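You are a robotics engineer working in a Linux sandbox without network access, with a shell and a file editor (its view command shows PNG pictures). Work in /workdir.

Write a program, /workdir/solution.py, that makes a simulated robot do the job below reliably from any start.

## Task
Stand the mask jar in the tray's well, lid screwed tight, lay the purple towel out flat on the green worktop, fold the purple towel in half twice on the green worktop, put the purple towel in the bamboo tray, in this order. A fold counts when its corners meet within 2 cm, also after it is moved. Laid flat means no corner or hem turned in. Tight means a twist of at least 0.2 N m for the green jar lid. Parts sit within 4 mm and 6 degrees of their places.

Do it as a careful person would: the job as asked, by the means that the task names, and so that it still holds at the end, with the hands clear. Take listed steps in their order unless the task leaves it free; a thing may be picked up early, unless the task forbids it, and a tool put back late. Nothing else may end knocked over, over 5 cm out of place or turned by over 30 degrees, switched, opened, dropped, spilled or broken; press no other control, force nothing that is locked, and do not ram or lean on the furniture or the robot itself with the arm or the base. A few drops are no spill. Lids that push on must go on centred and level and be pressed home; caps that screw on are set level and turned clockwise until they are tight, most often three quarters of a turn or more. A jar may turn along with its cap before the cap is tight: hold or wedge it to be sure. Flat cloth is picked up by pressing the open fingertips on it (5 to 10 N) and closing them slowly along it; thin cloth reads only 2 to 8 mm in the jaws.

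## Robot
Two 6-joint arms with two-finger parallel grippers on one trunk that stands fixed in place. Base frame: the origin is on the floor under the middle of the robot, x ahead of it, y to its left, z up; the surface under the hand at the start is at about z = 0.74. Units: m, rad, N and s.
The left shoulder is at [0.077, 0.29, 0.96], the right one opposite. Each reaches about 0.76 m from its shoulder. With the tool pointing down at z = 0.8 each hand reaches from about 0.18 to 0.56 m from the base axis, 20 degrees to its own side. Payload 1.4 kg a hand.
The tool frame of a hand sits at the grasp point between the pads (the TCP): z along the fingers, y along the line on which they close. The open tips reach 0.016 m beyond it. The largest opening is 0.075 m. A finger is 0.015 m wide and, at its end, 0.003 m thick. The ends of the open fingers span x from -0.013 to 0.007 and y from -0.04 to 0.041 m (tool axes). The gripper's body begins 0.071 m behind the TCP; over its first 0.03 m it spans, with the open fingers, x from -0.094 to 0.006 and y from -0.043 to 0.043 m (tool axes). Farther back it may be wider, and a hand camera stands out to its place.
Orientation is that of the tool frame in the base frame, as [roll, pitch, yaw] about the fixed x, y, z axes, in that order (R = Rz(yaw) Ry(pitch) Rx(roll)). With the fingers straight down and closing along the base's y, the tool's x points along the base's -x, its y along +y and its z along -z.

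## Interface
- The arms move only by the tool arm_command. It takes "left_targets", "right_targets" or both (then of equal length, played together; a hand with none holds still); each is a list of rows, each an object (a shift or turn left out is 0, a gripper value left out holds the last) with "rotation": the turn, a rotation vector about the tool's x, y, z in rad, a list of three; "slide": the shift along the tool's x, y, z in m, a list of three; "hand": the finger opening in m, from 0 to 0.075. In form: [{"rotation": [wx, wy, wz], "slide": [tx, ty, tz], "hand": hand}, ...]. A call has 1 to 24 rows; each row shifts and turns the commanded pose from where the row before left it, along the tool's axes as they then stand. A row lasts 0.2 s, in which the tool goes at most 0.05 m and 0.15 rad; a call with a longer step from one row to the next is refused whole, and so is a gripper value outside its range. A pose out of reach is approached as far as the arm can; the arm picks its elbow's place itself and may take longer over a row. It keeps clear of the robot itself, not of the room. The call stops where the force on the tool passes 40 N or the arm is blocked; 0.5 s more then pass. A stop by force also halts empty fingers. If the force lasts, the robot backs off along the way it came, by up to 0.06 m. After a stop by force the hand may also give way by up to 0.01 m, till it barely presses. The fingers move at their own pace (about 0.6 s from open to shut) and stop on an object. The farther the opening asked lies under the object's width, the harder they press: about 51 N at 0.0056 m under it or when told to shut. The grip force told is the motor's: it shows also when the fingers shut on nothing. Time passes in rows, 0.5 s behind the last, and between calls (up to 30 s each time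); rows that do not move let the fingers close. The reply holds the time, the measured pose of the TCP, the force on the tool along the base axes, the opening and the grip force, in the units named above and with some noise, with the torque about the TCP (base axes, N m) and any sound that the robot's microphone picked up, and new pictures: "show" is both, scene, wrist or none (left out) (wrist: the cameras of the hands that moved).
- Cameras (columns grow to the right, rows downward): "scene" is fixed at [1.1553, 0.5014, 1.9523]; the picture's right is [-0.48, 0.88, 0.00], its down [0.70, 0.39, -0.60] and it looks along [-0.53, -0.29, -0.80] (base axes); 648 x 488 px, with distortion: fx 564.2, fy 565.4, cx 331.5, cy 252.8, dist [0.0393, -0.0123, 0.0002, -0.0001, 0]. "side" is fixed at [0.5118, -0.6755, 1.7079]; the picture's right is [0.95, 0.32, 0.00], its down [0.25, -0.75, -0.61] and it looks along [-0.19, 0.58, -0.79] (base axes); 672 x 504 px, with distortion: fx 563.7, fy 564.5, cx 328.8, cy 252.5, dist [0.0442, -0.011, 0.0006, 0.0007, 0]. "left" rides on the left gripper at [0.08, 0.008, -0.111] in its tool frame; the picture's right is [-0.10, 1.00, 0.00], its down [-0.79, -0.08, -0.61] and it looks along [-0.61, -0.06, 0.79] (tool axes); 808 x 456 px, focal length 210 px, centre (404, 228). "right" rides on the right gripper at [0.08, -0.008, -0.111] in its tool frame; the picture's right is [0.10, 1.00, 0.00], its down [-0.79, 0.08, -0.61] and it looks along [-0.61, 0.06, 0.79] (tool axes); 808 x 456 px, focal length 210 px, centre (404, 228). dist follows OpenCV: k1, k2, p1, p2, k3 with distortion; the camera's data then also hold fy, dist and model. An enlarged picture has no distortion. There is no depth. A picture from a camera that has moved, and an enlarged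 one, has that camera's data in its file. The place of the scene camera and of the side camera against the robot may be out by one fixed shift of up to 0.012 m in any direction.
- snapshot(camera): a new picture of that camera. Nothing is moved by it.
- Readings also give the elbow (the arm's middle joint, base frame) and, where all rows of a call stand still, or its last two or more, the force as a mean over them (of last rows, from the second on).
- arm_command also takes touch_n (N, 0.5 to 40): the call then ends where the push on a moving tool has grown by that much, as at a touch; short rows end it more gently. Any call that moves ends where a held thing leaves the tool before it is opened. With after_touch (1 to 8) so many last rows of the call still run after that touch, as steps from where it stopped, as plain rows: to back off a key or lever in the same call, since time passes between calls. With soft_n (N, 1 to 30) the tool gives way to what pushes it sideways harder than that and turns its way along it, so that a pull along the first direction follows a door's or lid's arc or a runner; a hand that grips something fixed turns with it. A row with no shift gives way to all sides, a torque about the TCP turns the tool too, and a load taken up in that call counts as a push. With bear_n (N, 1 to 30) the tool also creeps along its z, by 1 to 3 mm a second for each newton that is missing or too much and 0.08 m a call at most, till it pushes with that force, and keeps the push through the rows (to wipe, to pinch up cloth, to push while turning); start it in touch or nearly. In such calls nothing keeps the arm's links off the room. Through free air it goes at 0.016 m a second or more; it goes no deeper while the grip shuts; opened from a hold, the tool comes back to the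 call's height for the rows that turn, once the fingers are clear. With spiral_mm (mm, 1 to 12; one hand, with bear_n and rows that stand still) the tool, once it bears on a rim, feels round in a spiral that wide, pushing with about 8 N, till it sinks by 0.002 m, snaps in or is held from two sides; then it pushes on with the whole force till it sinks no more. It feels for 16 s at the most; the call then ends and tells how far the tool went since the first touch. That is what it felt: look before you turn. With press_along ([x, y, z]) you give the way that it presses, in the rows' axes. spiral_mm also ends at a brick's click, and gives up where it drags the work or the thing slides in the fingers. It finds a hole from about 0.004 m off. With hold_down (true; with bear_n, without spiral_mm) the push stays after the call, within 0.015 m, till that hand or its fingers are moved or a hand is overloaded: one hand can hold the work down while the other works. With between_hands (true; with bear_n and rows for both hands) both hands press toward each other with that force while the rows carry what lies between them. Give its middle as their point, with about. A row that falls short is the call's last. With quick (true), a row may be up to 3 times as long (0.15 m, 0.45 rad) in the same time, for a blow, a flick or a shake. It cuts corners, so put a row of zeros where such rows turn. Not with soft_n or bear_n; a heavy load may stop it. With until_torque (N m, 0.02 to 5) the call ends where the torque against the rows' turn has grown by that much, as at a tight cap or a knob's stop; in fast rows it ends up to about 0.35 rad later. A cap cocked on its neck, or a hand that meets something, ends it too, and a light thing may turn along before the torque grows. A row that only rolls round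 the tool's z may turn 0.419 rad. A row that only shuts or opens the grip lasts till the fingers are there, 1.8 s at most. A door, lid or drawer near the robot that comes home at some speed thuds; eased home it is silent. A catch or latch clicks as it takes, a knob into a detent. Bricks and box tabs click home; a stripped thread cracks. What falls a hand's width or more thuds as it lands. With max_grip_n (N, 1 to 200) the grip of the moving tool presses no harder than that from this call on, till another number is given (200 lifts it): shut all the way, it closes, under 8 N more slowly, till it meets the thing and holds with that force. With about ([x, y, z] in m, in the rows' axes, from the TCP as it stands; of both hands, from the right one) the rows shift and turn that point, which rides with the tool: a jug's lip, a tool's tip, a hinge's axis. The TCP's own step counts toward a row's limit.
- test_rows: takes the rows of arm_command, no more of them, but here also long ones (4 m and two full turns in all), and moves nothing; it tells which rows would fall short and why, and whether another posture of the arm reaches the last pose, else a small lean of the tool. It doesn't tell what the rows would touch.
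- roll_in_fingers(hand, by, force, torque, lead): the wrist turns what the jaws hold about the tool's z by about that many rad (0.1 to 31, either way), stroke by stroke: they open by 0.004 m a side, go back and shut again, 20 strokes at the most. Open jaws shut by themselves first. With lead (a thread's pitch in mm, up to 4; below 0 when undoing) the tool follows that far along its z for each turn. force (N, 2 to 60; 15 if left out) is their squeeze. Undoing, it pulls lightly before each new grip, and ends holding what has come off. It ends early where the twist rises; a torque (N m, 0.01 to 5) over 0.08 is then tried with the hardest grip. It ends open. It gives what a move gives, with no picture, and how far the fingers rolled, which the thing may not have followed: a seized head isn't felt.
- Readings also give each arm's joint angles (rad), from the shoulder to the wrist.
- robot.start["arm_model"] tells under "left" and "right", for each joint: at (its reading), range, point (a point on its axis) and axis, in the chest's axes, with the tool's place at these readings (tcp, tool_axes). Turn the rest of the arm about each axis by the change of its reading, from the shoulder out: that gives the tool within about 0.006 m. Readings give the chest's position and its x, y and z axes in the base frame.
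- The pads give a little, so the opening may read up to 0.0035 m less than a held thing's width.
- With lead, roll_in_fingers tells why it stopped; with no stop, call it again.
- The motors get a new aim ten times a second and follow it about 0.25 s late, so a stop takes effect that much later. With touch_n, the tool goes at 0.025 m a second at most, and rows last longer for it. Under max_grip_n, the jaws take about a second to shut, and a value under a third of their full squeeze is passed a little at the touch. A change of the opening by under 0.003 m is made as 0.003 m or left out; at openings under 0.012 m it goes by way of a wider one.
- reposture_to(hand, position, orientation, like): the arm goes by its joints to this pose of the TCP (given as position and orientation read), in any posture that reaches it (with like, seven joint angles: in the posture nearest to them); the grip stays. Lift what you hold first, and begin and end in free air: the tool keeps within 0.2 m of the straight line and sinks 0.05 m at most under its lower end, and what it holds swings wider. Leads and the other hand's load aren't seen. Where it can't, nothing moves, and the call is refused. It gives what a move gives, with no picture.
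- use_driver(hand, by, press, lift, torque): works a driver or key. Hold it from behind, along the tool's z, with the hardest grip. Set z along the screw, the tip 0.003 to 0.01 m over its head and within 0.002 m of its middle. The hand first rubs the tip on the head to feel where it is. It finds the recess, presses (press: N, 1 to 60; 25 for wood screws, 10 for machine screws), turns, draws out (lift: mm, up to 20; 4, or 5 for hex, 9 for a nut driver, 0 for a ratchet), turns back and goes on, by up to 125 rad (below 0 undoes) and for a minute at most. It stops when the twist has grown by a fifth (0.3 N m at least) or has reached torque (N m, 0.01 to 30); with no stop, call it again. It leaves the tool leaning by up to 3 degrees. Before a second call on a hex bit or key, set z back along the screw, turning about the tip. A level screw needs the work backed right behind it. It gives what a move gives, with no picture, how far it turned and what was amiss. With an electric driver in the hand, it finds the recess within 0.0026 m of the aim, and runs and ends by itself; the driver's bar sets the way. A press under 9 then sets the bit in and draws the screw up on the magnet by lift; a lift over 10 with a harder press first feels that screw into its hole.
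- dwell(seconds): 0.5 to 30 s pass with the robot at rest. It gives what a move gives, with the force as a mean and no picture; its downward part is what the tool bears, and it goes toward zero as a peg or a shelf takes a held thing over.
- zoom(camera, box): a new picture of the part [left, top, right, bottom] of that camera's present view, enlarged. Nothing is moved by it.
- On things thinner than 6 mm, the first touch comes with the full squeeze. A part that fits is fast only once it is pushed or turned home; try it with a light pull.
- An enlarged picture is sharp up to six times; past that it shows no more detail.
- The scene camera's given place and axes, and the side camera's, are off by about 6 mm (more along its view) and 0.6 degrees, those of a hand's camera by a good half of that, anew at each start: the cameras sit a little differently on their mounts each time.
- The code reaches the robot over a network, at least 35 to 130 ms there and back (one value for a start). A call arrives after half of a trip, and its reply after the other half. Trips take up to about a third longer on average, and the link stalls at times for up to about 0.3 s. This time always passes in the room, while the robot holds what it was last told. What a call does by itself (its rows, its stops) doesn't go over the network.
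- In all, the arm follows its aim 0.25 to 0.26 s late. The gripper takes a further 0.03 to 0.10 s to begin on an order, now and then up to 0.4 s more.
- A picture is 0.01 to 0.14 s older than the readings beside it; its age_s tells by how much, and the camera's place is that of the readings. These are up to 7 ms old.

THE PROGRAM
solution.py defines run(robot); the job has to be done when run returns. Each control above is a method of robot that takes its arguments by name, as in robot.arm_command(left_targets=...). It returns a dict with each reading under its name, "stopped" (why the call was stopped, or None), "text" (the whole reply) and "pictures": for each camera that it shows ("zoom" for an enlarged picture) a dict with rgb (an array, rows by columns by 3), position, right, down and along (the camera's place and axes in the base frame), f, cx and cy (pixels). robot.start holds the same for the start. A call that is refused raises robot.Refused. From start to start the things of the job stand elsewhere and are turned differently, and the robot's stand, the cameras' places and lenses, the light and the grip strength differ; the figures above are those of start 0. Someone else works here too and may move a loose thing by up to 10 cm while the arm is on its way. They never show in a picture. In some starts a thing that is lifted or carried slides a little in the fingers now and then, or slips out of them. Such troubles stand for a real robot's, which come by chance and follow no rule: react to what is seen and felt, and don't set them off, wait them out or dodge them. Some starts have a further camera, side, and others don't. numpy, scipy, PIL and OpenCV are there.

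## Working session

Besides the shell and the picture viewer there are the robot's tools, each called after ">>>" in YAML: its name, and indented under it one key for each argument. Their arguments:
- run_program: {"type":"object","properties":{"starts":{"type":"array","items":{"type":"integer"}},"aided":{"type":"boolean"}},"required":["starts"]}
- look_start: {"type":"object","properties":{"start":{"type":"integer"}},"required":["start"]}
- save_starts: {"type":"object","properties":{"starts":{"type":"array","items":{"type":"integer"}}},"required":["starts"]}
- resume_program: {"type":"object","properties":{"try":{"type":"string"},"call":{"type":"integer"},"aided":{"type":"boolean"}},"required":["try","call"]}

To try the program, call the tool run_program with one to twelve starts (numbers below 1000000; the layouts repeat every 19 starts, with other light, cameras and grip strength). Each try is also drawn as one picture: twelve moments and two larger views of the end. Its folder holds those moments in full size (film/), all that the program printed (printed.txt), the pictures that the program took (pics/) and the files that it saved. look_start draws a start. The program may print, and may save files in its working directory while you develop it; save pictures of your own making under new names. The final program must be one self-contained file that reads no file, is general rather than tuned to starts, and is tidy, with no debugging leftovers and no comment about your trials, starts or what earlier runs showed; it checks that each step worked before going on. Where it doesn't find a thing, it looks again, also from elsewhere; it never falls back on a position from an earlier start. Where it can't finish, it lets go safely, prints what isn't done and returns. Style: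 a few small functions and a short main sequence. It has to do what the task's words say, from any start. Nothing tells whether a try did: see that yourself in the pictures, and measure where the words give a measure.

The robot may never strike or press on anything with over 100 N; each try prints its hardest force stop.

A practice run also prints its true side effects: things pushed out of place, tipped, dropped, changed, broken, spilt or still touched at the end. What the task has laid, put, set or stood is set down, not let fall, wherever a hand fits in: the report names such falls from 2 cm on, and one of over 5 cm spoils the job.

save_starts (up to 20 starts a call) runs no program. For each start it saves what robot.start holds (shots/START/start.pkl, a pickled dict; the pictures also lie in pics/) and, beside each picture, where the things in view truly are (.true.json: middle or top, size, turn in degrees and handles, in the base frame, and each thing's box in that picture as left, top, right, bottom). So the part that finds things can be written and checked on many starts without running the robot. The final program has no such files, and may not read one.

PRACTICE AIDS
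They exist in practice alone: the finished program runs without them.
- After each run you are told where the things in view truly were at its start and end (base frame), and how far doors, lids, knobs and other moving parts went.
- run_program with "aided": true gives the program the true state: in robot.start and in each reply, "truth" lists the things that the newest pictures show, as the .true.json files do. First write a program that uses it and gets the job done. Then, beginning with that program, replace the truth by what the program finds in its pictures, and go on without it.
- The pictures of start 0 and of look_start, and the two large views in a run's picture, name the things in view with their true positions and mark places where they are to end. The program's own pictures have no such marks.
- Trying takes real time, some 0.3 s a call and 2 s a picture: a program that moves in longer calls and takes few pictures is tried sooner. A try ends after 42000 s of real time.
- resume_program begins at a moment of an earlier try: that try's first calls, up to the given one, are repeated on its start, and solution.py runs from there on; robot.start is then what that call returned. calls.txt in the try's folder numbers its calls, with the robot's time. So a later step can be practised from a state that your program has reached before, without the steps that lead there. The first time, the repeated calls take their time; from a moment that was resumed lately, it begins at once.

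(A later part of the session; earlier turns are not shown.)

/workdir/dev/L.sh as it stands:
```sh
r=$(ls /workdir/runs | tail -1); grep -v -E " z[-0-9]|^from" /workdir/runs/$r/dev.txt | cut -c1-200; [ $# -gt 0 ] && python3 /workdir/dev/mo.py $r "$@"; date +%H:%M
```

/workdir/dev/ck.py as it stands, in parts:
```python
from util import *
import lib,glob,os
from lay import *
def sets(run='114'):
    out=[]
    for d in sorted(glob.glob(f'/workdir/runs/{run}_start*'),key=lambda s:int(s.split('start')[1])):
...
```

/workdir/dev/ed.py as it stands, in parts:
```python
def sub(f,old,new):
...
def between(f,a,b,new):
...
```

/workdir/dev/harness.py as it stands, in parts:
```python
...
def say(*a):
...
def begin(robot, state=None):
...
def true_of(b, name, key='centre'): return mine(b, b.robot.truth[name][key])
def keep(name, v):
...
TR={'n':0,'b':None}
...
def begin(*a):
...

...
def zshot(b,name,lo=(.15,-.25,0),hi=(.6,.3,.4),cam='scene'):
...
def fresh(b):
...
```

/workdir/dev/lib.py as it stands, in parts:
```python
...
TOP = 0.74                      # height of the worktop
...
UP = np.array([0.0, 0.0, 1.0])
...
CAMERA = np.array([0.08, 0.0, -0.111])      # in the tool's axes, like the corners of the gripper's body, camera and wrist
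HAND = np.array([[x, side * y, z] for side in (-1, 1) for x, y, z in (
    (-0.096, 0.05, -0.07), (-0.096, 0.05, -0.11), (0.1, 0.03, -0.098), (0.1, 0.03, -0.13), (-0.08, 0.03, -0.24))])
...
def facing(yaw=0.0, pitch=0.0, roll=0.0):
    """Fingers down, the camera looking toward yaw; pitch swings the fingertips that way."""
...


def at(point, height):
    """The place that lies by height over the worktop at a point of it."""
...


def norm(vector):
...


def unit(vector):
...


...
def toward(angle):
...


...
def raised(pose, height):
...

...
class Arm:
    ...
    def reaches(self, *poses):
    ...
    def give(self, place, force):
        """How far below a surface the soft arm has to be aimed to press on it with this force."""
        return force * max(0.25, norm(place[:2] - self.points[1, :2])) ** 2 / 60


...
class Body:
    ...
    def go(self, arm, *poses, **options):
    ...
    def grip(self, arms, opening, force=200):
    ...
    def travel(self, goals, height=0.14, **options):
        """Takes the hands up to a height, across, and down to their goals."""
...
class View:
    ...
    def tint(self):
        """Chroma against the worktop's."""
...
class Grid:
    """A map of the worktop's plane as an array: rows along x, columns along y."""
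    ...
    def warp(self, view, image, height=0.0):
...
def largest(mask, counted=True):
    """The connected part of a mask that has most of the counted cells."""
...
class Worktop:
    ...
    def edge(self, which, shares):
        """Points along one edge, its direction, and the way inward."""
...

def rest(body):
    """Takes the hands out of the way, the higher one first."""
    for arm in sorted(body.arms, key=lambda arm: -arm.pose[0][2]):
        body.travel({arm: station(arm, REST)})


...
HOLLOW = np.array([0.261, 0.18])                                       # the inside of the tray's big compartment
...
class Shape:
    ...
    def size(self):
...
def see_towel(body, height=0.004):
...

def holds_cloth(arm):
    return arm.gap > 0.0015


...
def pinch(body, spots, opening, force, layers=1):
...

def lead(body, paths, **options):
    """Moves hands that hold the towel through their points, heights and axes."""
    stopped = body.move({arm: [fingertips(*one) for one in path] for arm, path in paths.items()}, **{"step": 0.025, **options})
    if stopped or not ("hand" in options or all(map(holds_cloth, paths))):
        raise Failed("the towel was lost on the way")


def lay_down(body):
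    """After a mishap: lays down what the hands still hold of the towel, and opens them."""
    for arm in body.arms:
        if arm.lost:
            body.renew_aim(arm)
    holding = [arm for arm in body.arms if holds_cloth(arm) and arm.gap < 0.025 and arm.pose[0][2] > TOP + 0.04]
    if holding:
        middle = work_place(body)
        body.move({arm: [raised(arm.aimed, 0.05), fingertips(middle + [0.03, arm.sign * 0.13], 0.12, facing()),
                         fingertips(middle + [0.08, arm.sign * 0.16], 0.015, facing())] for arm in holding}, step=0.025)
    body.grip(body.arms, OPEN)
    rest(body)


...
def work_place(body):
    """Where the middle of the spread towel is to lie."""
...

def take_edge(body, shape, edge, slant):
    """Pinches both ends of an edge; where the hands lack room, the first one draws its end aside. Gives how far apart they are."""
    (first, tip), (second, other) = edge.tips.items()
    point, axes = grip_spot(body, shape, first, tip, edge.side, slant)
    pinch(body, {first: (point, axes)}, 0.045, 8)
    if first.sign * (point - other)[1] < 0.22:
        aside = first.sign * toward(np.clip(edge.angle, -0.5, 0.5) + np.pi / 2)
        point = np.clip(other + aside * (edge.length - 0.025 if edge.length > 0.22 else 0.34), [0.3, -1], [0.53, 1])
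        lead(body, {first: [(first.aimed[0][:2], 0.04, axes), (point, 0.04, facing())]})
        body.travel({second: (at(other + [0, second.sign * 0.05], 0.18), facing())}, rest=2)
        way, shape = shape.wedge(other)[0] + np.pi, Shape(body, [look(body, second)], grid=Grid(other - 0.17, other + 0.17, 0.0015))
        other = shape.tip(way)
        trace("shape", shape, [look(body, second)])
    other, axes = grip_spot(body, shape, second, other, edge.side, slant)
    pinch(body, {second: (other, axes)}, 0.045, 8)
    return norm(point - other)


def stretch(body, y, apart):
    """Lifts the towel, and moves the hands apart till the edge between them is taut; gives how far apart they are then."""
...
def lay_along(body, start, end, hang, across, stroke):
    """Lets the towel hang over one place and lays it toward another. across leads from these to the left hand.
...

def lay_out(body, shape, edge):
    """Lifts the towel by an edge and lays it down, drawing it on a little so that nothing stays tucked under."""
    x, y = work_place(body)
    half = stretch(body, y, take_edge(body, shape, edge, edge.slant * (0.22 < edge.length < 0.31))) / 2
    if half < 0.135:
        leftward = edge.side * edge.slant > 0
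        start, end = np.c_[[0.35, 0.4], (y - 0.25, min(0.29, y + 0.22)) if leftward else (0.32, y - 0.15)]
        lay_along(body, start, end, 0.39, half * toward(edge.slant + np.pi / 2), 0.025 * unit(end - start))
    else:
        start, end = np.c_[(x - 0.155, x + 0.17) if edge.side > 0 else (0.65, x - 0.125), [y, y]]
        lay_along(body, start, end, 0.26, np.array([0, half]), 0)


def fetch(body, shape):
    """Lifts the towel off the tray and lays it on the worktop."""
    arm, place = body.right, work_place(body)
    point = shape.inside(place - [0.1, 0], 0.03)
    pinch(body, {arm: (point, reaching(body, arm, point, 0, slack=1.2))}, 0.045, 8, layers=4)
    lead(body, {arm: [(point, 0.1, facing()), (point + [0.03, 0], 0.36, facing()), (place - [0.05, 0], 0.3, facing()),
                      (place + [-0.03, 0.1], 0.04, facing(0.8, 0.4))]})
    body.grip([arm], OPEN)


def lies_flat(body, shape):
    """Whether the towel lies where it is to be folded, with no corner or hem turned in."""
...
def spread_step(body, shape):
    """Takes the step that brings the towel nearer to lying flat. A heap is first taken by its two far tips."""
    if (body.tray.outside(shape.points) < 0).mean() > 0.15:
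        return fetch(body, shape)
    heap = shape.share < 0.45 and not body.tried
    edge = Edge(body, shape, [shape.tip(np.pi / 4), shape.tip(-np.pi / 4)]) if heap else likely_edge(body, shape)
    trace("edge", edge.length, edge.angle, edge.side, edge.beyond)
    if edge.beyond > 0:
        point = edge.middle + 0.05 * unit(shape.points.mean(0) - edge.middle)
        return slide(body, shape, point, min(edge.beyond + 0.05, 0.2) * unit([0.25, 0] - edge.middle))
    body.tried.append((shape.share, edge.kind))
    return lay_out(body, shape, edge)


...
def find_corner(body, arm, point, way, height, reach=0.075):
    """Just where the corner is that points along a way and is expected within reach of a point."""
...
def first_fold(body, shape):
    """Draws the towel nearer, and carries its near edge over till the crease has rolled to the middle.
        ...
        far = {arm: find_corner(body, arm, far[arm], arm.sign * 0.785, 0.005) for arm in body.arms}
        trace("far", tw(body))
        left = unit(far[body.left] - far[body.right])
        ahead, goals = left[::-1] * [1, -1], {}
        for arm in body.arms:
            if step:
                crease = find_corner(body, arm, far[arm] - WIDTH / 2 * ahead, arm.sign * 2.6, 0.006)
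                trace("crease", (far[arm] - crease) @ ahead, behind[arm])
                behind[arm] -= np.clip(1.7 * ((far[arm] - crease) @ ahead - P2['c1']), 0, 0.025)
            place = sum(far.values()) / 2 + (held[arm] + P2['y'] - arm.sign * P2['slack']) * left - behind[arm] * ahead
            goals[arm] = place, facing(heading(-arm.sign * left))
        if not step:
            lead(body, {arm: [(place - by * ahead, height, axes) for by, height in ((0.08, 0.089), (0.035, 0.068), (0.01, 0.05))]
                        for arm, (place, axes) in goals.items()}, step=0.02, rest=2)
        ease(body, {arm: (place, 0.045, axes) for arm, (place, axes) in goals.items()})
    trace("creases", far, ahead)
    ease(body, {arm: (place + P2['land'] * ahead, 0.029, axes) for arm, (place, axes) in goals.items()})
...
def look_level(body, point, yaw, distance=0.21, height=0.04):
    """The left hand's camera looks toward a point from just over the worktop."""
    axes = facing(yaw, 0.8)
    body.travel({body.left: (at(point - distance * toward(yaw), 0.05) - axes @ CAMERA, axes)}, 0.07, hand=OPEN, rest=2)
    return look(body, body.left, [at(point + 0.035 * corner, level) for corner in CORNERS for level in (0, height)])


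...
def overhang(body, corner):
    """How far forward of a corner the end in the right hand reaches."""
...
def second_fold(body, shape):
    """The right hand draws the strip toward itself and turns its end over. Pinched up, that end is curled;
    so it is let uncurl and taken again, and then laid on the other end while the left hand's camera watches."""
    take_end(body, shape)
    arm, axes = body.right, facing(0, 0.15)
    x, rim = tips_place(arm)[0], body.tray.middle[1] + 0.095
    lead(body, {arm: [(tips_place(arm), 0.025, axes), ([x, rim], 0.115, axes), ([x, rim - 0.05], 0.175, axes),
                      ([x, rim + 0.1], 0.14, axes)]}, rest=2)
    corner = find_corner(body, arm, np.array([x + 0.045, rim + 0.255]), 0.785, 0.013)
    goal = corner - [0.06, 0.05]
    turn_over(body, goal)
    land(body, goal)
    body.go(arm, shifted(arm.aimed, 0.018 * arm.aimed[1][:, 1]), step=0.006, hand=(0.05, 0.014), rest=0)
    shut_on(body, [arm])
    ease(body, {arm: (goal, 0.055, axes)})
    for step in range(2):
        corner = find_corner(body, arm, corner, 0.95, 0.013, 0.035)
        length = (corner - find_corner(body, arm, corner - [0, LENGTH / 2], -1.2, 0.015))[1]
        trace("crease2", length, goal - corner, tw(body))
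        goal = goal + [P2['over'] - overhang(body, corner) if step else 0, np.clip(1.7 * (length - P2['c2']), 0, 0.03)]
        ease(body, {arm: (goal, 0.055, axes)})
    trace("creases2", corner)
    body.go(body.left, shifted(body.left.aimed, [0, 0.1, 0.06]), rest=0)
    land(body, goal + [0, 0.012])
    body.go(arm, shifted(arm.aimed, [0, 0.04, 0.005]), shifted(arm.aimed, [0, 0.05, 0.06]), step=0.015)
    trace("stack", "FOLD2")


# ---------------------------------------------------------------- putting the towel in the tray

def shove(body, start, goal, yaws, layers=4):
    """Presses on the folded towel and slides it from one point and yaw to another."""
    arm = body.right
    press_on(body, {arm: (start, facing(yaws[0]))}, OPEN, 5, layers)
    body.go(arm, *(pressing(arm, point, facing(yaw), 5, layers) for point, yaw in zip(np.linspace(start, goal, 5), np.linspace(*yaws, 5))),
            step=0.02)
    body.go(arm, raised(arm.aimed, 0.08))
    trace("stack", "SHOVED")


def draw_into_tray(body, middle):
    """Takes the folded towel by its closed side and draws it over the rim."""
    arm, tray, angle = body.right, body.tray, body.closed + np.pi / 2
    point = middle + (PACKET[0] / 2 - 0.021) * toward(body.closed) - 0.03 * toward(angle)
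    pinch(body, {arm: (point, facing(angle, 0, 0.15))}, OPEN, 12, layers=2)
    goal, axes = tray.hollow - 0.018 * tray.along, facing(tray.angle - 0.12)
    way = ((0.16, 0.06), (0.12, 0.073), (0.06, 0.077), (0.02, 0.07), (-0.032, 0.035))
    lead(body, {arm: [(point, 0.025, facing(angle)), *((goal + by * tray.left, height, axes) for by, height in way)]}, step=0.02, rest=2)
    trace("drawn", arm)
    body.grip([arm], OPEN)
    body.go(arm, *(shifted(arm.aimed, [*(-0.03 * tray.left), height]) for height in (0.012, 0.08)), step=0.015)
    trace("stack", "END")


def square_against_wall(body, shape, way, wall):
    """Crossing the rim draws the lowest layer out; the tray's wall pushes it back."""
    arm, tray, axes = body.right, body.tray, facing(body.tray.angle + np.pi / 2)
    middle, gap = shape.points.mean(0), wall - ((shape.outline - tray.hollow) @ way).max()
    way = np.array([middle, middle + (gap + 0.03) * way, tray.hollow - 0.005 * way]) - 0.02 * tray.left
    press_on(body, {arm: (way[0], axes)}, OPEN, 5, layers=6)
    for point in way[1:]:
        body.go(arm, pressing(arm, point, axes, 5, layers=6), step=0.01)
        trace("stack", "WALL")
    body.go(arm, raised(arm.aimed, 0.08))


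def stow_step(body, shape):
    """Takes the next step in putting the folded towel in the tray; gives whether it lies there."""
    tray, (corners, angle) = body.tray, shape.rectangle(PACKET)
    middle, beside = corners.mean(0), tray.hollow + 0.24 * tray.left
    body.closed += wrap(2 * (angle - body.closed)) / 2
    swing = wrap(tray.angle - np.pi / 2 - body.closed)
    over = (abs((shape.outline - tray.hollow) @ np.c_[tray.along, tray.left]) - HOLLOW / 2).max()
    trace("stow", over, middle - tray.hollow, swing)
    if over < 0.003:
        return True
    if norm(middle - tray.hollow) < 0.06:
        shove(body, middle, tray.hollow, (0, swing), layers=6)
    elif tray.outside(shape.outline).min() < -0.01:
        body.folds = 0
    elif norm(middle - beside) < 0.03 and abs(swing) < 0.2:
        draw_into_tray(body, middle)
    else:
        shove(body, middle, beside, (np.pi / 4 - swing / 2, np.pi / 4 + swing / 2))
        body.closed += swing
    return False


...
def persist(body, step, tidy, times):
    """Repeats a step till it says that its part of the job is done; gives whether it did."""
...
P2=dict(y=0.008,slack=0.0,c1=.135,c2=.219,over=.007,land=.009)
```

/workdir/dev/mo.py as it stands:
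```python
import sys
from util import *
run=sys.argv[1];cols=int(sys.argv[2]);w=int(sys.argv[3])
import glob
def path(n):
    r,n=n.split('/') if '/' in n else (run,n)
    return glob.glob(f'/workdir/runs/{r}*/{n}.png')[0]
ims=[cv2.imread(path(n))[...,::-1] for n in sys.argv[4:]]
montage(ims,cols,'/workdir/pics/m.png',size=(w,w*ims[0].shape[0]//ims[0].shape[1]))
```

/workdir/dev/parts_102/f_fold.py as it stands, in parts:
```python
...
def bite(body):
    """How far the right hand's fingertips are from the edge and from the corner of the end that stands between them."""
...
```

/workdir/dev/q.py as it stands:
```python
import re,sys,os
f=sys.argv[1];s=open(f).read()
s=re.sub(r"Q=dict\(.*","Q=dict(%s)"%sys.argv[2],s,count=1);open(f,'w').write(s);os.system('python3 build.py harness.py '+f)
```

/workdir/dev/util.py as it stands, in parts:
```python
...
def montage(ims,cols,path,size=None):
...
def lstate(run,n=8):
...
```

```bash
cd /workdir/dev; bash L.sh
```

```text
299 pressed 0.03 4 0.03
299 at l [477 -14 31] [0.16 -0.12 -0.79] Fz 8.2 gap 30.0
300 pinch l [480 -16 32] [0.17 -0.13 -0.79] Fz 5.6 gap 2.7
[[503 19 11] [473 -1 33] [476 27 3] [496 26 6]] open 0.25 top 55 0.0027
308 pressed 0.03 8 0.03
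308 at l [474 -11 30] [0.14 -0.1 -0.78] Fz 11.8 gap 30.0
309 pinch l [478 -14 31] [0.15 -0.11 -0.79] Fz 10.8 gap 3.5
[[499 23 10] [465 -11 37] [469 26 3] [488 26 6]] open 0.26 top 63 0.0035
317 pressed 0.036 5 0.03
317 at l [472 -13 31] [0.14 -0.1 -0.78] Fz 8.8 gap 35.9
318 pinch l [473 -16 32] [0.14 -0.11 -0.78] Fz 7.8 gap 4.7
[[501 24 10] [457 -14 37] [470 29 3] [490 29 6]] open 0.26 top 65 0.0047
326 pressed 0.024 6 0.025
326 at l [479 -6 31] [0.14 -0.1 -0.78] Fz 7.3 gap 23.8
327 pinch l [480 -7 31] [0.15 -0.11 -0.78] Fz 9.0 gap 3.1
[[502 27 10] [468 -7 40] [470 33 3] [492 33 6]] open 0.27 top 62 0.0031
335 pressed 0.036 5 0.045
335 at l [463 -17 31] [0.13 -0.1 -0.79] Fz 8.3 gap 36.3
336 pinch l [466 -19 31] [0.14 -0.11 -0.79] Fz 8.0 gap 3.5
[[505 29 10] [471 -6 26] [473 35 3] [494 35 6]] open 0.26 top 57 0.0035
344 pressed 0.045 4 0.045
344 at l [451 -28 34] [0.1 -0.08 -0.77] Fz 5.4 gap 45.2
345 pinch l [452 -31 33] [0.11 -0.09 -0.78] Fz 6.0 gap 6.2
[[508 31 11] [452 -25 39] [477 36 3] [497 38 6]] open 0.25 top 80 0.0062
353 pressed 0.045 8 0.037
353 at l [444 -35 31] [0.1 -0.08 -0.78] Fz 9.6 gap 44.9
354 pinch l [446 -39 32] [0.11 -0.09 -0.78] Fz 9.5 gap 6.2
[[508 31 11] [435 -42 38] [477 36 3] [497 38 6]] open 0.25 top 85 0.0062
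10:09
```

```bash
cd /workdir/dev; cp -r parts parts_114; cat > e_.py <<'E'
from ed import *
sub('a_motion.py','max(0.25, norm(place','max(0.22, norm(place')
sub('e_towel.py','''def holds_cloth(arm):
    return arm.gap > 0.0015''','''def holds_cloth(arm):
    return 0.0015 < arm.gap < 0.028''')
sub('e_towel.py','holds_cloth(arm) and arm.gap < 0.025 and','holds_cloth(arm) and')
sub('e_towel.py','''def lead(body''','''def pinch_top(body, arm, point, axes, layers=1):
    """Pinches the uppermost layer alone: the more lies under it, the smaller the bite."""
    pinch(body, {arm: (point, axes)}, 0.045 if layers == 1 else 0.03, 8, layers)
    if arm.gap > 0.0058:
        body.grip([arm], 0.05)
        body.go(arm, raised(arm.aimed, 0.06), rest=0)
        pinch(body, {arm: (point, axes)}, 0.028, 6, layers + 1)


def lead(body''')
sub('e_towel.py','pinch(body, {first: (point, axes)}, 0.045, 8)','pinch_top(body, first, point, axes)')
sub('e_towel.py','pinch(body, {second: (other, axes)}, 0.045, 8)','pinch_top(body, second, other, axes)')
sub('e_towel.py','def take_edge(body, shape, edge, slant):','def take_edge(body, shape, edge):')
sub('e_towel.py','''    (first, tip), (second, other) = edge.tips.items()
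''','''    (first, tip), (second, other) = edge.tips.items()
    slant = edge.slant * (0.22 < edge.length < 0.31)
''')
between('e_towel.py','def lay_out(','def fetch(','''def lay_out(body, apart, side, slant):
    """Lifts the towel by the edge that the hands hold and lays it down, drawing it on a little so that nothing stays tucked under."""
    x, y = work_place(body)
    half = stretch(body, y, apart) / 2
    if half < 0.135:
        start, end = np.c_[[0.35, 0.4], (y - 0.25, min(0.29, y + 0.22)) if side * slant > 0 else (0.32, y - 0.15)]
        lay_along(body, start, end, 0.39, half * toward(slant + np.pi / 2), 0.025 * unit(end - start))
    else:
        start, end = np.c_[(x - 0.155, x + 0.17) if side > 0 else (0.65, x - 0.125), [y, y]]
        lay_along(body, start, end, 0.26, np.array([0, half]), 0)


''')
sub('e_towel.py','return lay_out(body, shape, edge)','return lay_out(body, take_edge(body, shape, edge), edge.side, edge.slant)')
sub('f_fold.py',"@ ahead - P2['c1'])","@ ahead - P2['c1'][arm.side])")
sub('f_fold.py','''    axes = facing(yaw, 0.8)
    body.travel({body.left: (at(point - distance * toward(yaw), 0.05)''','''    axes = facing(yaw, 0.87)
    body.travel({body.left: (at(point - distance * toward(yaw), 0.041)''')
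sub('f_fold.py','''    for step in range(2):
        corner = find_corner(body, arm, corner, 0.95, 0.013, 0.035)
''','''    corner = find_corner(body, arm, corner, 1.1, 0.013, 0.035)
    for step in range(2):
''')
sub('f_fold.py',"[P2['over'] - overhang(body, corner) if step else 0,","[0.6 * (P2['over'] - overhang(body, corner)) if step else 0,")
sub('f_fold.py','''    trace("stack", "FOLD2")
''','''    trace("stack", "FOLD2")
    return corner


def stacked_corners(body, point):
    """Where the folded towel's four corners lie, from the lowest one up. Three level views give the cloth's
    foremost point at each height; at the end of a layer, that point stays the same over a few millimetres."""
    rest(body, [body.right])
    views = [look_level(body, point, yaw) for yaw in (-1.2, -0.8, -0.4)]
    masks = [largest(ndimage.median_filter(view.tint[..., 1] < -0.27, 5)) for view in views]
    grid, tips = Grid(point - 0.04, point + 0.04, 0.0005), np.full((41, 2), np.nan)
    for level in range(40):
        solid = grid.points[np.min([grid.warp(view, mask, level / 1000) for view, mask in zip(views, masks)], axis=0) > 0.5]
        if len(solid):
            tips[level] = solid[solid.sum(1) > solid.sum(1).max() - 0.0014].mean(0)
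    flaws = np.convolve(np.fmin(norm(np.diff(tips, axis=0)), 0.003), [1, 1])
    levels = min(([a, b, c, d] for a in range(1, 6) for b in range(a + 4, 13) for c in range(b + 3, 30) for d in range(c + 5, 40)),
                 key=lambda four: flaws[four].sum())
    trace("four", views, point, tips[levels], levels)
    return tips[levels]


def unfold(body, corner):
    """Takes the two uppermost corners of the folded towel, one after the other, and lays it out by them."""
    point = corner - 0.022
    pinch_top(body, body.right, point, facing(np.pi / 4), layers=4)
    lead(body, {body.right: [(point - 0.03, 0.08, facing(np.pi / 4)), (point - [0.1, 0.17], 0.08, facing())]})
    pinch_top(body, body.left, point, facing(-np.pi / 4), layers=3)
    lay_out(body, 0.21, 1, 0.9)
''')
sub('b_vision.py','''def rest(body):''','''def rest(body, arms=None):''')
sub('b_vision.py','for arm in sorted(body.arms, key=lambda arm: -arm.pose','for arm in sorted(arms or body.arms, key=lambda arm: -arm.pose')
between('f_fold.py','def square_against_wall(','def stow_step(','''def square_against_wall(body, shape, more=0.03):
    """Crossing the rim draws the lowest layer out; the tray's wall pushes it back."""
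    tray = body.tray
    point, gap = shape.points.mean(0) - 0.02 * tray.left, HOLLOW[1] / 2 - ((shape.outline - tray.hollow) @ tray.left).max()
    shove(body, point, point + (gap + more) * tray.left, [tray.angle + np.pi / 2] * 2, layers=6)


''')
E
python3 e_.py; cat parts/z_trace.py; sed -i 's/^P2.*/P2=dict(y=0.008,slack=0.001,c1=dict(left=.1305,right=.133),c2=.218,over=-.004,land=.009)/' parts/z_trace.py; cat > exp78.py <<'E'
Q=dict(mode='unfold')
def lay(b,tag):
    c=fresh(b)[TR['ord']];say(b.robot.n,'LAY',tag,np.round((c-TOP*UP)*1e3).astype(int).tolist());return c
def flat(b,n=14):
    def spread_(b):
        TR['shape']=shape=see_towel(b)
        if lies_flat(b,shape): return True
        spread_step(b,shape)
    return persist(b,spread_,lay_down,n)
def tray_at(b): return np.round(true_of(b,'bamboo tray')[:2]*1e3)
def cycle(b,redo):
    if not flat(b): return
    trace('FLAT');d=fresh(b)[:,:2];TR['ord']=[np.argmax(d@k) for k in([1,1],[-1,1],[-1,-1],[1,-1])]
    first_fold(b,TR['shape']);b.folds=1;lay(b,'F1')
    c=second_fold(b,see_towel(b,.008));b.folds,b.closed=2,np.pi;stacked_corners(b,c);lay(b,'F2')
    if redo: rest(b);b.folds=0;b.tried=[(0,0)];unfold(b,c);return
    for i in range(4):
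        shape=see_towel(b,.015)
        if norm(shape.points.mean(0)-b.tray.hollow)<.06: break
        if i: lay(b,'SH')
        stow_step(b,shape)
    else: return
    lay(b,'IN');t=tray_at(b)
    for tag,more in(('SQ',.03),('SQ2',.03)):
        square_against_wall(b,shape,more);shape=see_towel(b,.015);lay(b,tag);say('size',shape.size()*1e3,'tray',tray_at(b)-t,'over',(abs((shape.outline-b.tray.hollow)@np.c_[b.tray.along,b.tray.left])-HOLLOW/2).max(0)*1e3)
    zshot(b,f'e{b.robot.n}',(*(b.tray.middle-[.18,.1]),0),(*(b.tray.middle+[.18,.1]),.05))
_t9=trace
def trace(tag,*a):
    b=TR['b']
    if tag in('creases','creases2'): pass
    elif tag=='crease': say(b.robot.n,tag,np.array(a)*1e3)
    elif tag=='crease2': say(b.robot.n,tag,np.r_[a[0],a[1]]*1e3,a[2])
    elif tag=='four':
        n=b.robot.n
        for k,v in enumerate(a[0][::-1]): keep(f'f2_{n-2+k}',v)
        T=fresh(b)[TR['ord']];pickle.dump((a[1],T),open(f'f2_{n}.true','wb'));e=(a[2]-T[:,:2])*1e3
        say(n,'four',a[3],np.round(e-np.nanmedian(e,0)).tolist())
    else: _t9(tag,*a)
def run(robot):
    import traceback
    t=time.time();b=begin(robot)
    if Q['mode']=='unfold':
        c=fresh(b);TR['ord']=np.argsort(c[:,2]);c=c[TR['ord']][2,:2];stacked_corners(b,c);rest(b);unfold(b,c);flat(b,5);return
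    if not b.tight: say('JAR DONE',persist(b,jar_step,put_back,16))
    for i in range(3):
        say(b.robot.n,'PARAMS',i,P2)
        try: cycle(b,i==0)
        except Failed as e:
            say('CYCLE FAILED',e)
            with suppress(Failed): lay_down(b)
        except Exception: say(traceback.format_exc());break
        b.folds=0;b.tried=[(0,0)]
        if b.robot.n>600: break
    say('wall',time.time()-t,b.reply['t'])
E
python3 build.py harness.py exp78.py; cat > e2.py <<'E'
from util import *
from lib import *
b=lstate('114_start16',9);a=b.left
for x in(.42,.48,.56):
  for y in(-.05,.04,.13):
    print(x,y,[int(a.reaches((p:=at(np.array([x,y])-d*toward(w),.041)-facing(w,.87)@CAMERA,facing(w,.87)),raised((p,facing(w,.87)),.07))) for w,d in((-1.45,.25),(-1.2,.21),(-.8,.21),(-.4,.21))],(p+HAND@facing(-.4,.87).T)[:,0].min().round(3))
E
python3 e2.py
```

```text
def trace(*things):
    pass
P2=dict(y=0.008,slack=0.0,c1=.135,c2=.219,over=.007,land=.009)
0.42 -0.05 [1, 1, 1, 1] 0.19
0.42 0.04 [1, 1, 1, 1] 0.19
0.42 0.13 [1, 1, 1, 1] 0.19
0.48 -0.05 [1, 1, 1, 1] 0.25
0.48 0.04 [1, 1, 1, 1] 0.25
0.48 0.13 [1, 1, 1, 1] 0.25
0.56 -0.05 [1, 1, 1, 1] 0.33
0.56 0.04 [1, 1, 1, 1] 0.33
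0.56 0.13 [1, 1, 1, 1] 0.33
```

>>> resume_program:
  try: "114_start24"
  call: 296
  aided: true

```text
start 24: the program crashed; ended at 450 s after 17 calls; force stops 0; side effects: fa towel is still touched; picture: runs/116_start24/film.png
truly, at the start (base frame, m): mask jar middle [0.366, 0.229, 0.764], turned 138.0 degrees; green jar lid middle [0.389, 0.393, 0.747], turned 128.0 degrees; purple towel middle [0.415, 0.008, 0.766], its own corners [[0.326, -0.039, 0.743], [0.478, -0.104, 0.743], [0.521, 0.068, 0.743], [0.326, -0.022, 0.785]], 24% lying open; green worktop top [0.435, -0.012, 0.74], turned -90.0 degrees; tray top [0.301, -0.348, 0.745], turned -90.0 degrees; bamboo tray middle [0.337, -0.348, 0.753], turned -90.0 degrees; tester wipe middle [0.404, 0.517, 0.804], its own corners [[0.373, 0.55, 0.803], [0.375, 0.49, 0.803], [0.435, 0.484, 0.803], [0.433, 0.544, 0.803]], 100% lying open; compact lid middle [0.305, 0.57, 0.814], turned to -0.0 degrees (shut 0.0, open 115.0); blush compact middle [0.305, 0.57, 0.805], turned -90.0 degrees
truly, at the end (base frame, m): mask jar middle [0.47, -0.348, 0.769], turned 36.0 degrees; green jar lid middle [0.47, -0.348, 0.791], turned 130.0 degrees; purple towel middle [0.414, -0.077, 0.751], its own corners [[0.499, 0.013, 0.751], [0.493, 0.007, 0.754], [0.472, 0.018, 0.742], [0.491, 0.02, 0.742]], 25% lying open; green worktop top [0.435, -0.012, 0.74], turned -90.0 degrees; tray top [0.301, -0.348, 0.745], turned -90.0 degrees; compact lid middle [0.305, 0.57, 0.814], turned to -0.0 degrees (shut 0.0, open 115.0); blush compact middle [0.305, 0.57, 0.805], turned -90.0 degrees; tester wipe middle [0.404, 0.517, 0.804], its own corners [[0.373, 0.55, 0.803], [0.375, 0.49, 0.803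], [0.435, 0.484, 0.803], [0.433, 0.544, 0.803]], 100% lying open; stray mascara middle [0.395, 0.63, 0.86], turned 0.0 degrees; tester brush middle [0.338, 0.687, 0.808], turned 86.0 degrees; bamboo tray middle [0.337, -0.348, 0.753], turned -90.0 degrees; glass cloth middle [0.538, 0.588, 0.803], its own corners [[0.459, 0.66, 0.804], [0.467, 0.512, 0.803], [0.614, 0.517, 0.803], [0.606, 0.665, 0.803]], 100% lying open; tester brush middle [0.338, 0.727, 0.808], turned 86.0 degrees; polish shaker cord middle [0.834, -0.032, 0.952]; polish shaker plug middle [0.792, -0.04, 1.04], turned 90.0 degrees
truly, parts that move: compact lid turns from 0 (shut) to 115 (open) degrees: -0 at the start, -0 to -0 on the way, -0 at the end
Traceback (most recent call last):
  File "solution.py", line 2165, in run
    c=fresh(b);TR['ord']=np.argsort(c[:,2]);c=c[TR['ord']][2,:2];stacked_corners(b,c);rest(b);unfold(b,c);flat(b,5);return
                                                                                              ~~~~~~^^^^^
  File "solution.py", line 1703, in unfold
    pinch_top(body, body.right, point, facing(np.pi / 4), layers=4)
    ~~~~~~~~~^^^^^^^^^^^^^^^^^^^^^^^^^^^^^^^^^^^^^^^^^^^^^^^^^^^^^^
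  File "solution.py", line 1359, in pinch_top
    pinch(body, {arm: (point, axes)}, 0.045 if layers == 1 else 0.03, 8, layers)
    ~~~~~^^^^^^^^^^^^^^^^^^^^^^^^^^^^^^^^^^^^^^^^^^^^^^^^^^^^^^^^^^^^^^^^^^^^^^^
  File "solution.py", line 1354, in pinch
    shut_on(body, spots)
    ~~~~~~~^^^^^^^^^^^^^
  File "solution.py", line 1349, in shut_on
    raise Failed("the fingers missed the towel")
<run_path>.Failed: the fingers missed the towel
```

```bash
cd /workdir/dev; bash L.sh
```

```text
307 four [1, 9, 15, 21] [[17.0, -18.0], [0.0, -0.0], [-1.0, 0.0], [-0.0, 0.0]]
313 pinch r [480 -2 26] [0.11 0.09 0.79] Fz 9.4 gap 0.8
10:13
```

```bash
cd /workdir/dev; cat > e_.py <<'E'
from ed import *
between('e_towel.py','def pinch_top(','def lead(','''def pinch_top(body, arm, point, axes, opening=0.045, layers=1):
    """Pinches the uppermost layer alone: a bite that takes more, or nothing, is tried again smaller or larger."""
    for _ in range(2):
        with suppress(Failed):
            pinch(body, {arm: (point, axes)}, opening, 8, layers)
            if arm.gap < 0.0058:
                return
        opening *= 0.68 if holds_cloth(arm) else 1.25
        body.grip([arm], 0.04)
    pinch(body, {arm: (point, axes)}, opening, 8, layers)


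''')
between('f_fold.py','    point = corner - 0.022','    lay_out(body, 0.21','''    point = corner - 0.03
    pinch_top(body, body.right, point, facing(0), 0.034, layers=4)
    lead(body, {body.right: [(point - 0.03, 0.08, facing(0.4)), (point - [0.09, 0.17], 0.08, facing(0.4))]})
    trace("shot")
    pinch_top(body, body.left, point, facing(-np.pi / 4), 0.034, layers=3)
''')
E
python3 e_.py; sed -i "s/stacked_corners(b,c);rest(b);unfold(b,c);flat/unfold(b,c);flat/" exp78.py; python3 build.py harness.py exp78.py; cat > e2.py <<'E'
from ck import *
S=sets('116');ims=[]
for name,vs,c,T in S:
    for v in vs: ims.append((255*(v.rgb/255)**.6).astype(np.uint8)[::-1,::-1])
    for v in vs: ims.append(((v.tint[...,1]<-.27)*255).astype(np.uint8)[::-1,::-1])
montage(ims,3,'/workdir/pics/m.png',size=(500,282))
E
python3 e2.py
```

```text
(no output)
```

View /workdir/pics/m.png

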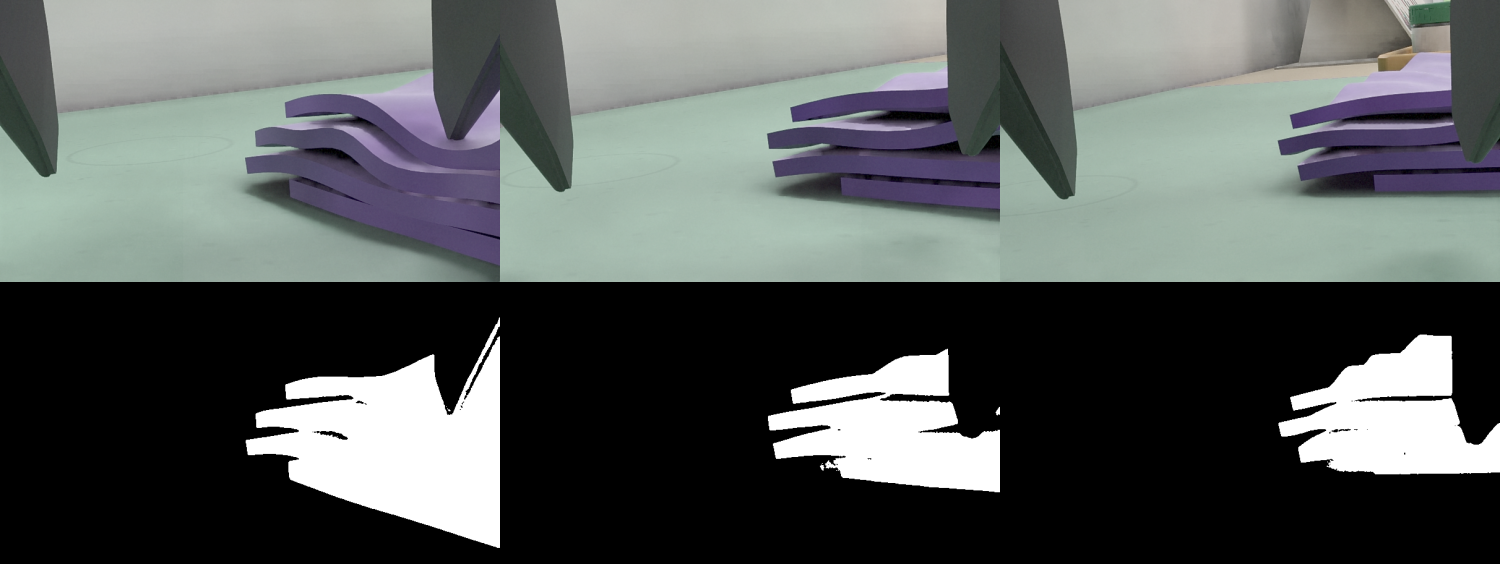

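>>> resume_program:
  try: "114_start24"
  call: 296
  aided: true

```text
start 24: the program crashed; ended at 447 s after 12 calls; force stops 0; side effects: fa towel is still touched; picture: runs/117_start24/film.png
truly, at the start (base frame, m): mask jar middle [0.366, 0.229, 0.764], turned 138.0 degrees; green jar lid middle [0.389, 0.393, 0.747], turned 128.0 degrees; purple towel middle [0.415, 0.008, 0.766], its own corners [[0.326, -0.039, 0.743], [0.478, -0.104, 0.743], [0.521, 0.068, 0.743], [0.326, -0.022, 0.785]], 24% lying open; green worktop top [0.435, -0.012, 0.74], turned -90.0 degrees; tray top [0.301, -0.348, 0.745], turned -90.0 degrees; bamboo tray middle [0.337, -0.348, 0.753], turned -90.0 degrees; tester wipe middle [0.404, 0.517, 0.804], its own corners [[0.373, 0.55, 0.803], [0.375, 0.49, 0.803], [0.435, 0.484, 0.803], [0.433, 0.544, 0.803]], 100% lying open; compact lid middle [0.305, 0.57, 0.814], turned to -0.0 degrees (shut 0.0, open 115.0); blush compact middle [0.305, 0.57, 0.805], turned -90.0 degrees
truly, at the end (base frame, m): mask jar middle [0.47, -0.348, 0.769], turned 36.0 degrees; green jar lid middle [0.47, -0.348, 0.791], turned 130.0 degrees; purple towel middle [0.417, -0.077, 0.752], its own corners [[0.488, 0.022, 0.757], [0.487, 0.018, 0.761], [0.457, 0.024, 0.743], [0.476, 0.029, 0.746]], 27% lying open; green worktop top [0.435, -0.012, 0.74], turned -90.0 degrees; tray top [0.301, -0.348, 0.745], turned -90.0 degrees; compact lid middle [0.305, 0.57, 0.814], turned to -0.0 degrees (shut 0.0, open 115.0); blush compact middle [0.305, 0.57, 0.805], turned -90.0 degrees; tester wipe middle [0.404, 0.517, 0.804], its own corners [[0.373, 0.55, 0.803], [0.375, 0.49, 0.803], [0.435, 0.484, 0.803], [0.433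, 0.544, 0.803]], 100% lying open; stray mascara middle [0.395, 0.63, 0.86], turned 0.0 degrees; tester brush middle [0.338, 0.687, 0.808], turned 86.0 degrees; bamboo tray middle [0.337, -0.348, 0.753], turned -90.0 degrees; glass cloth middle [0.538, 0.588, 0.803], its own corners [[0.459, 0.66, 0.804], [0.467, 0.512, 0.803], [0.614, 0.517, 0.803], [0.606, 0.665, 0.803]], 100% lying open; tester brush middle [0.338, 0.727, 0.808], turned 86.0 degrees; polish shaker cord middle [0.834, -0.032, 0.952]; polish shaker plug middle [0.792, -0.04, 1.04], turned 90.0 degrees
truly, parts that move: compact lid turns from 0 (shut) to 115 (open) degrees: -0 at the start, -0 to -0 on the way, -0 at the end
Traceback (most recent call last):
  File "solution.py", line 2169, in run
    c=fresh(b);TR['ord']=np.argsort(c[:,2]);c=c[TR['ord']][2,:2];unfold(b,c);flat(b,5);return
                                                                 ~~~~~~^^^^^
  File "solution.py", line 1706, in unfold
    pinch_top(body, body.right, point, facing(0), 0.034, layers=4)
    ~~~~~~~~~^^^^^^^^^^^^^^^^^^^^^^^^^^^^^^^^^^^^^^^^^^^^^^^^^^^^^
  File "solution.py", line 1366, in pinch_top
    pinch(body, {arm: (point, axes)}, opening, 8, layers)
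    ~~~~~^^^^^^^^^^^^^^^^^^^^^^^^^^^^^^^^^^^^^^^^^^^^^^^^
  File "solution.py", line 1354, in pinch
    shut_on(body, spots)
    ~~~~~~~^^^^^^^^^^^^^
  File "solution.py", line 1349, in shut_on
    raise Failed("the fingers missed the towel")
<run_path>.Failed: the fingers missed the towel
```

```bash
cd /workdir/dev; bash L.sh
```

```text
300 pinch r [472 -12 27] [0.04 0.04 0.0] Fz 10.8 gap 10.1
304 pinch r [471 -10 26] [0.04 0.04 0.0] Fz 8.7 gap 0.0
308 pinch r [471 -8 26] [0.04 0.04 0.0] Fz 8.6 gap 0.0
10:16
```

```bash
cd /workdir/dev; cat > e_.py <<'E'
from ed import *
between('f_fold.py','    point = corner - 0.03','    lay_out(body, 0.21','''    point, axes = corner - 0.026, facing(-np.pi / 4)
    pinch_top(body, body.right, point, axes, 0.032, layers=5)
    lead(body, {body.right: [(point - 0.03, 0.08, axes), (point - [0.09, 0.17], 0.08, facing())]})
    trace("shot")
    pinch_top(body, body.left, point, axes, 0.032, layers=4)
''')
E
python3 e_.py; sed -i "s/c=c\[TR\['ord'\]\]\[2,:2\];unfold(b,c);flat(b,5);return/c=c[TR['ord']][2,:2];persist(b,lambda b:unfold(b,c) or 1,lay_down,1);flat(b,4);return/" exp78.py; python3 build.py harness.py exp78.py
```

```text
(no output)
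```

>>> resume_program:
  try: "114_start24"
  call: 296
  aided: true

```text
start 24: the program ran to its end; ended at 558 s after 51 calls; force stops 0; side effects: none; picture: runs/118_start24/film.png
truly, at the start (base frame, m): mask jar middle [0.366, 0.229, 0.764], turned 138.0 degrees; green jar lid middle [0.389, 0.393, 0.747], turned 128.0 degrees; purple towel middle [0.415, 0.008, 0.766], its own corners [[0.326, -0.039, 0.743], [0.478, -0.104, 0.743], [0.521, 0.068, 0.743], [0.326, -0.022, 0.785]], 24% lying open; green worktop top [0.435, -0.012, 0.74], turned -90.0 degrees; tray top [0.301, -0.348, 0.745], turned -90.0 degrees; bamboo tray middle [0.337, -0.348, 0.753], turned -90.0 degrees; tester wipe middle [0.404, 0.517, 0.804], its own corners [[0.373, 0.55, 0.803], [0.375, 0.49, 0.803], [0.435, 0.484, 0.803], [0.433, 0.544, 0.803]], 100% lying open; compact lid middle [0.305, 0.57, 0.814], turned to -0.0 degrees (shut 0.0, open 115.0); blush compact middle [0.305, 0.57, 0.805], turned -90.0 degrees
truly, at the end (base frame, m): mask jar middle [0.47, -0.348, 0.769], turned 36.0 degrees; green jar lid middle [0.47, -0.348, 0.791], turned 130.0 degrees; purple towel middle [0.466, 0.034, 0.743], its own corners [[0.333, 0.249, 0.743], [0.605, 0.253, 0.744], [0.606, -0.174, 0.743], [0.33, -0.185, 0.743]], 98% lying open; green worktop top [0.435, -0.012, 0.74], turned -90.0 degrees; tray top [0.301, -0.348, 0.745], turned -90.0 degrees; compact lid middle [0.305, 0.57, 0.814], turned to -0.0 degrees (shut 0.0, open 115.0); blush compact middle [0.305, 0.57, 0.805], turned -90.0 degrees; tester wipe middle [0.404, 0.517, 0.804], its own corners [[0.373, 0.55, 0.803], [0.375, 0.49, 0.803], [0.435, 0.484, 0.803], [0.433, 0.544,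 0.803]], 100% lying open; bamboo tray middle [0.337, -0.348, 0.753], turned -90.0 degrees; stray mascara middle [0.395, 0.63, 0.86], turned 0.0 degrees; pink scent flask middle [0.275, -0.633, 0.774], turned -85.0 degrees; atomiser pump middle [0.425, -0.653, 0.782], turned -90.0 degrees; tester brush middle [0.338, 0.687, 0.808], turned 86.0 degrees; purple scent flask middle [0.291, -0.703, 0.774], turned -87.0 degrees; glass cloth middle [0.538, 0.588, 0.803], its own corners [[0.459, 0.66, 0.804], [0.467, 0.512, 0.803], [0.614, 0.517, 0.803], [0.606, 0.665, 0.803]], 100% lying open; tester brush middle [0.338, 0.727, 0.808], turned 86.0 degrees
truly, parts that move: compact lid turns from 0 (shut) to 115 (open) degrees: -0 at the start, -0 to -0 on the way, -0 at the end
```

```bash
cd /workdir/dev; bash L.sh
```

```text
300 pinch r [476 -6 27] [0.01 0.02 -0.78] Fz 10.0 gap 3.1
302 shot [[495 8 21] [392 -162 69] [457 22 3] [476 22 7]] open 0.25 top 89
305 pinch l [476 -13 29] [0.14 -0.12 -0.78] Fz 9.2 gap 0.0
309 pinch l [473 -13 30] [0.13 -0.12 -0.78] Fz 9.7 gap 0.0
313 pinch l [475 -12 27] [0.15 -0.12 -0.78] Fz 10.7 gap 3.5
320 stretch 0.27 0.03062 0.0031 0.0031
329 shape 0.981 [[329 354 3] [583 280 3] [485 -134 3] [275 -9 3]] open 0.97 top 20
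329 edge 0.42 -0.24 1.00 -0.071
329 grip [479.6 -96.9] -0.36
332 pinch r [483 -95 19] [0.01 0.02 -0.35] Fz 8.6 gap 4.3
332 grip [563.2 246.1] -0.07712
335 pinch l [568 238 21] [0.24 -0.04 -0.08] Fz 9.5 gap 4.3
340 stretch 0.37 0.02763 0.0043 0.0043
347 shape 1.023 [[343 248 3] [615 252 4] [616 -175 3] [340 -186 3]] open 0.98 top 8
347 survey 0 [5.6 4.2 9.  1.1] [61.5  5.5]
10:23
```

```bash
cd /workdir/dev; cat > e_.py <<'E'
from ed import *
sub('f_fold.py','pinch_top(body, body.left, point, axes, 0.032, layers=4)','pinch_top(body, body.left, point + 0.004, axes, 0.038, layers=5)')
E
python3 e_.py; python3 q.py exp78.py "mode='all'"
```

```text
(no output)
```

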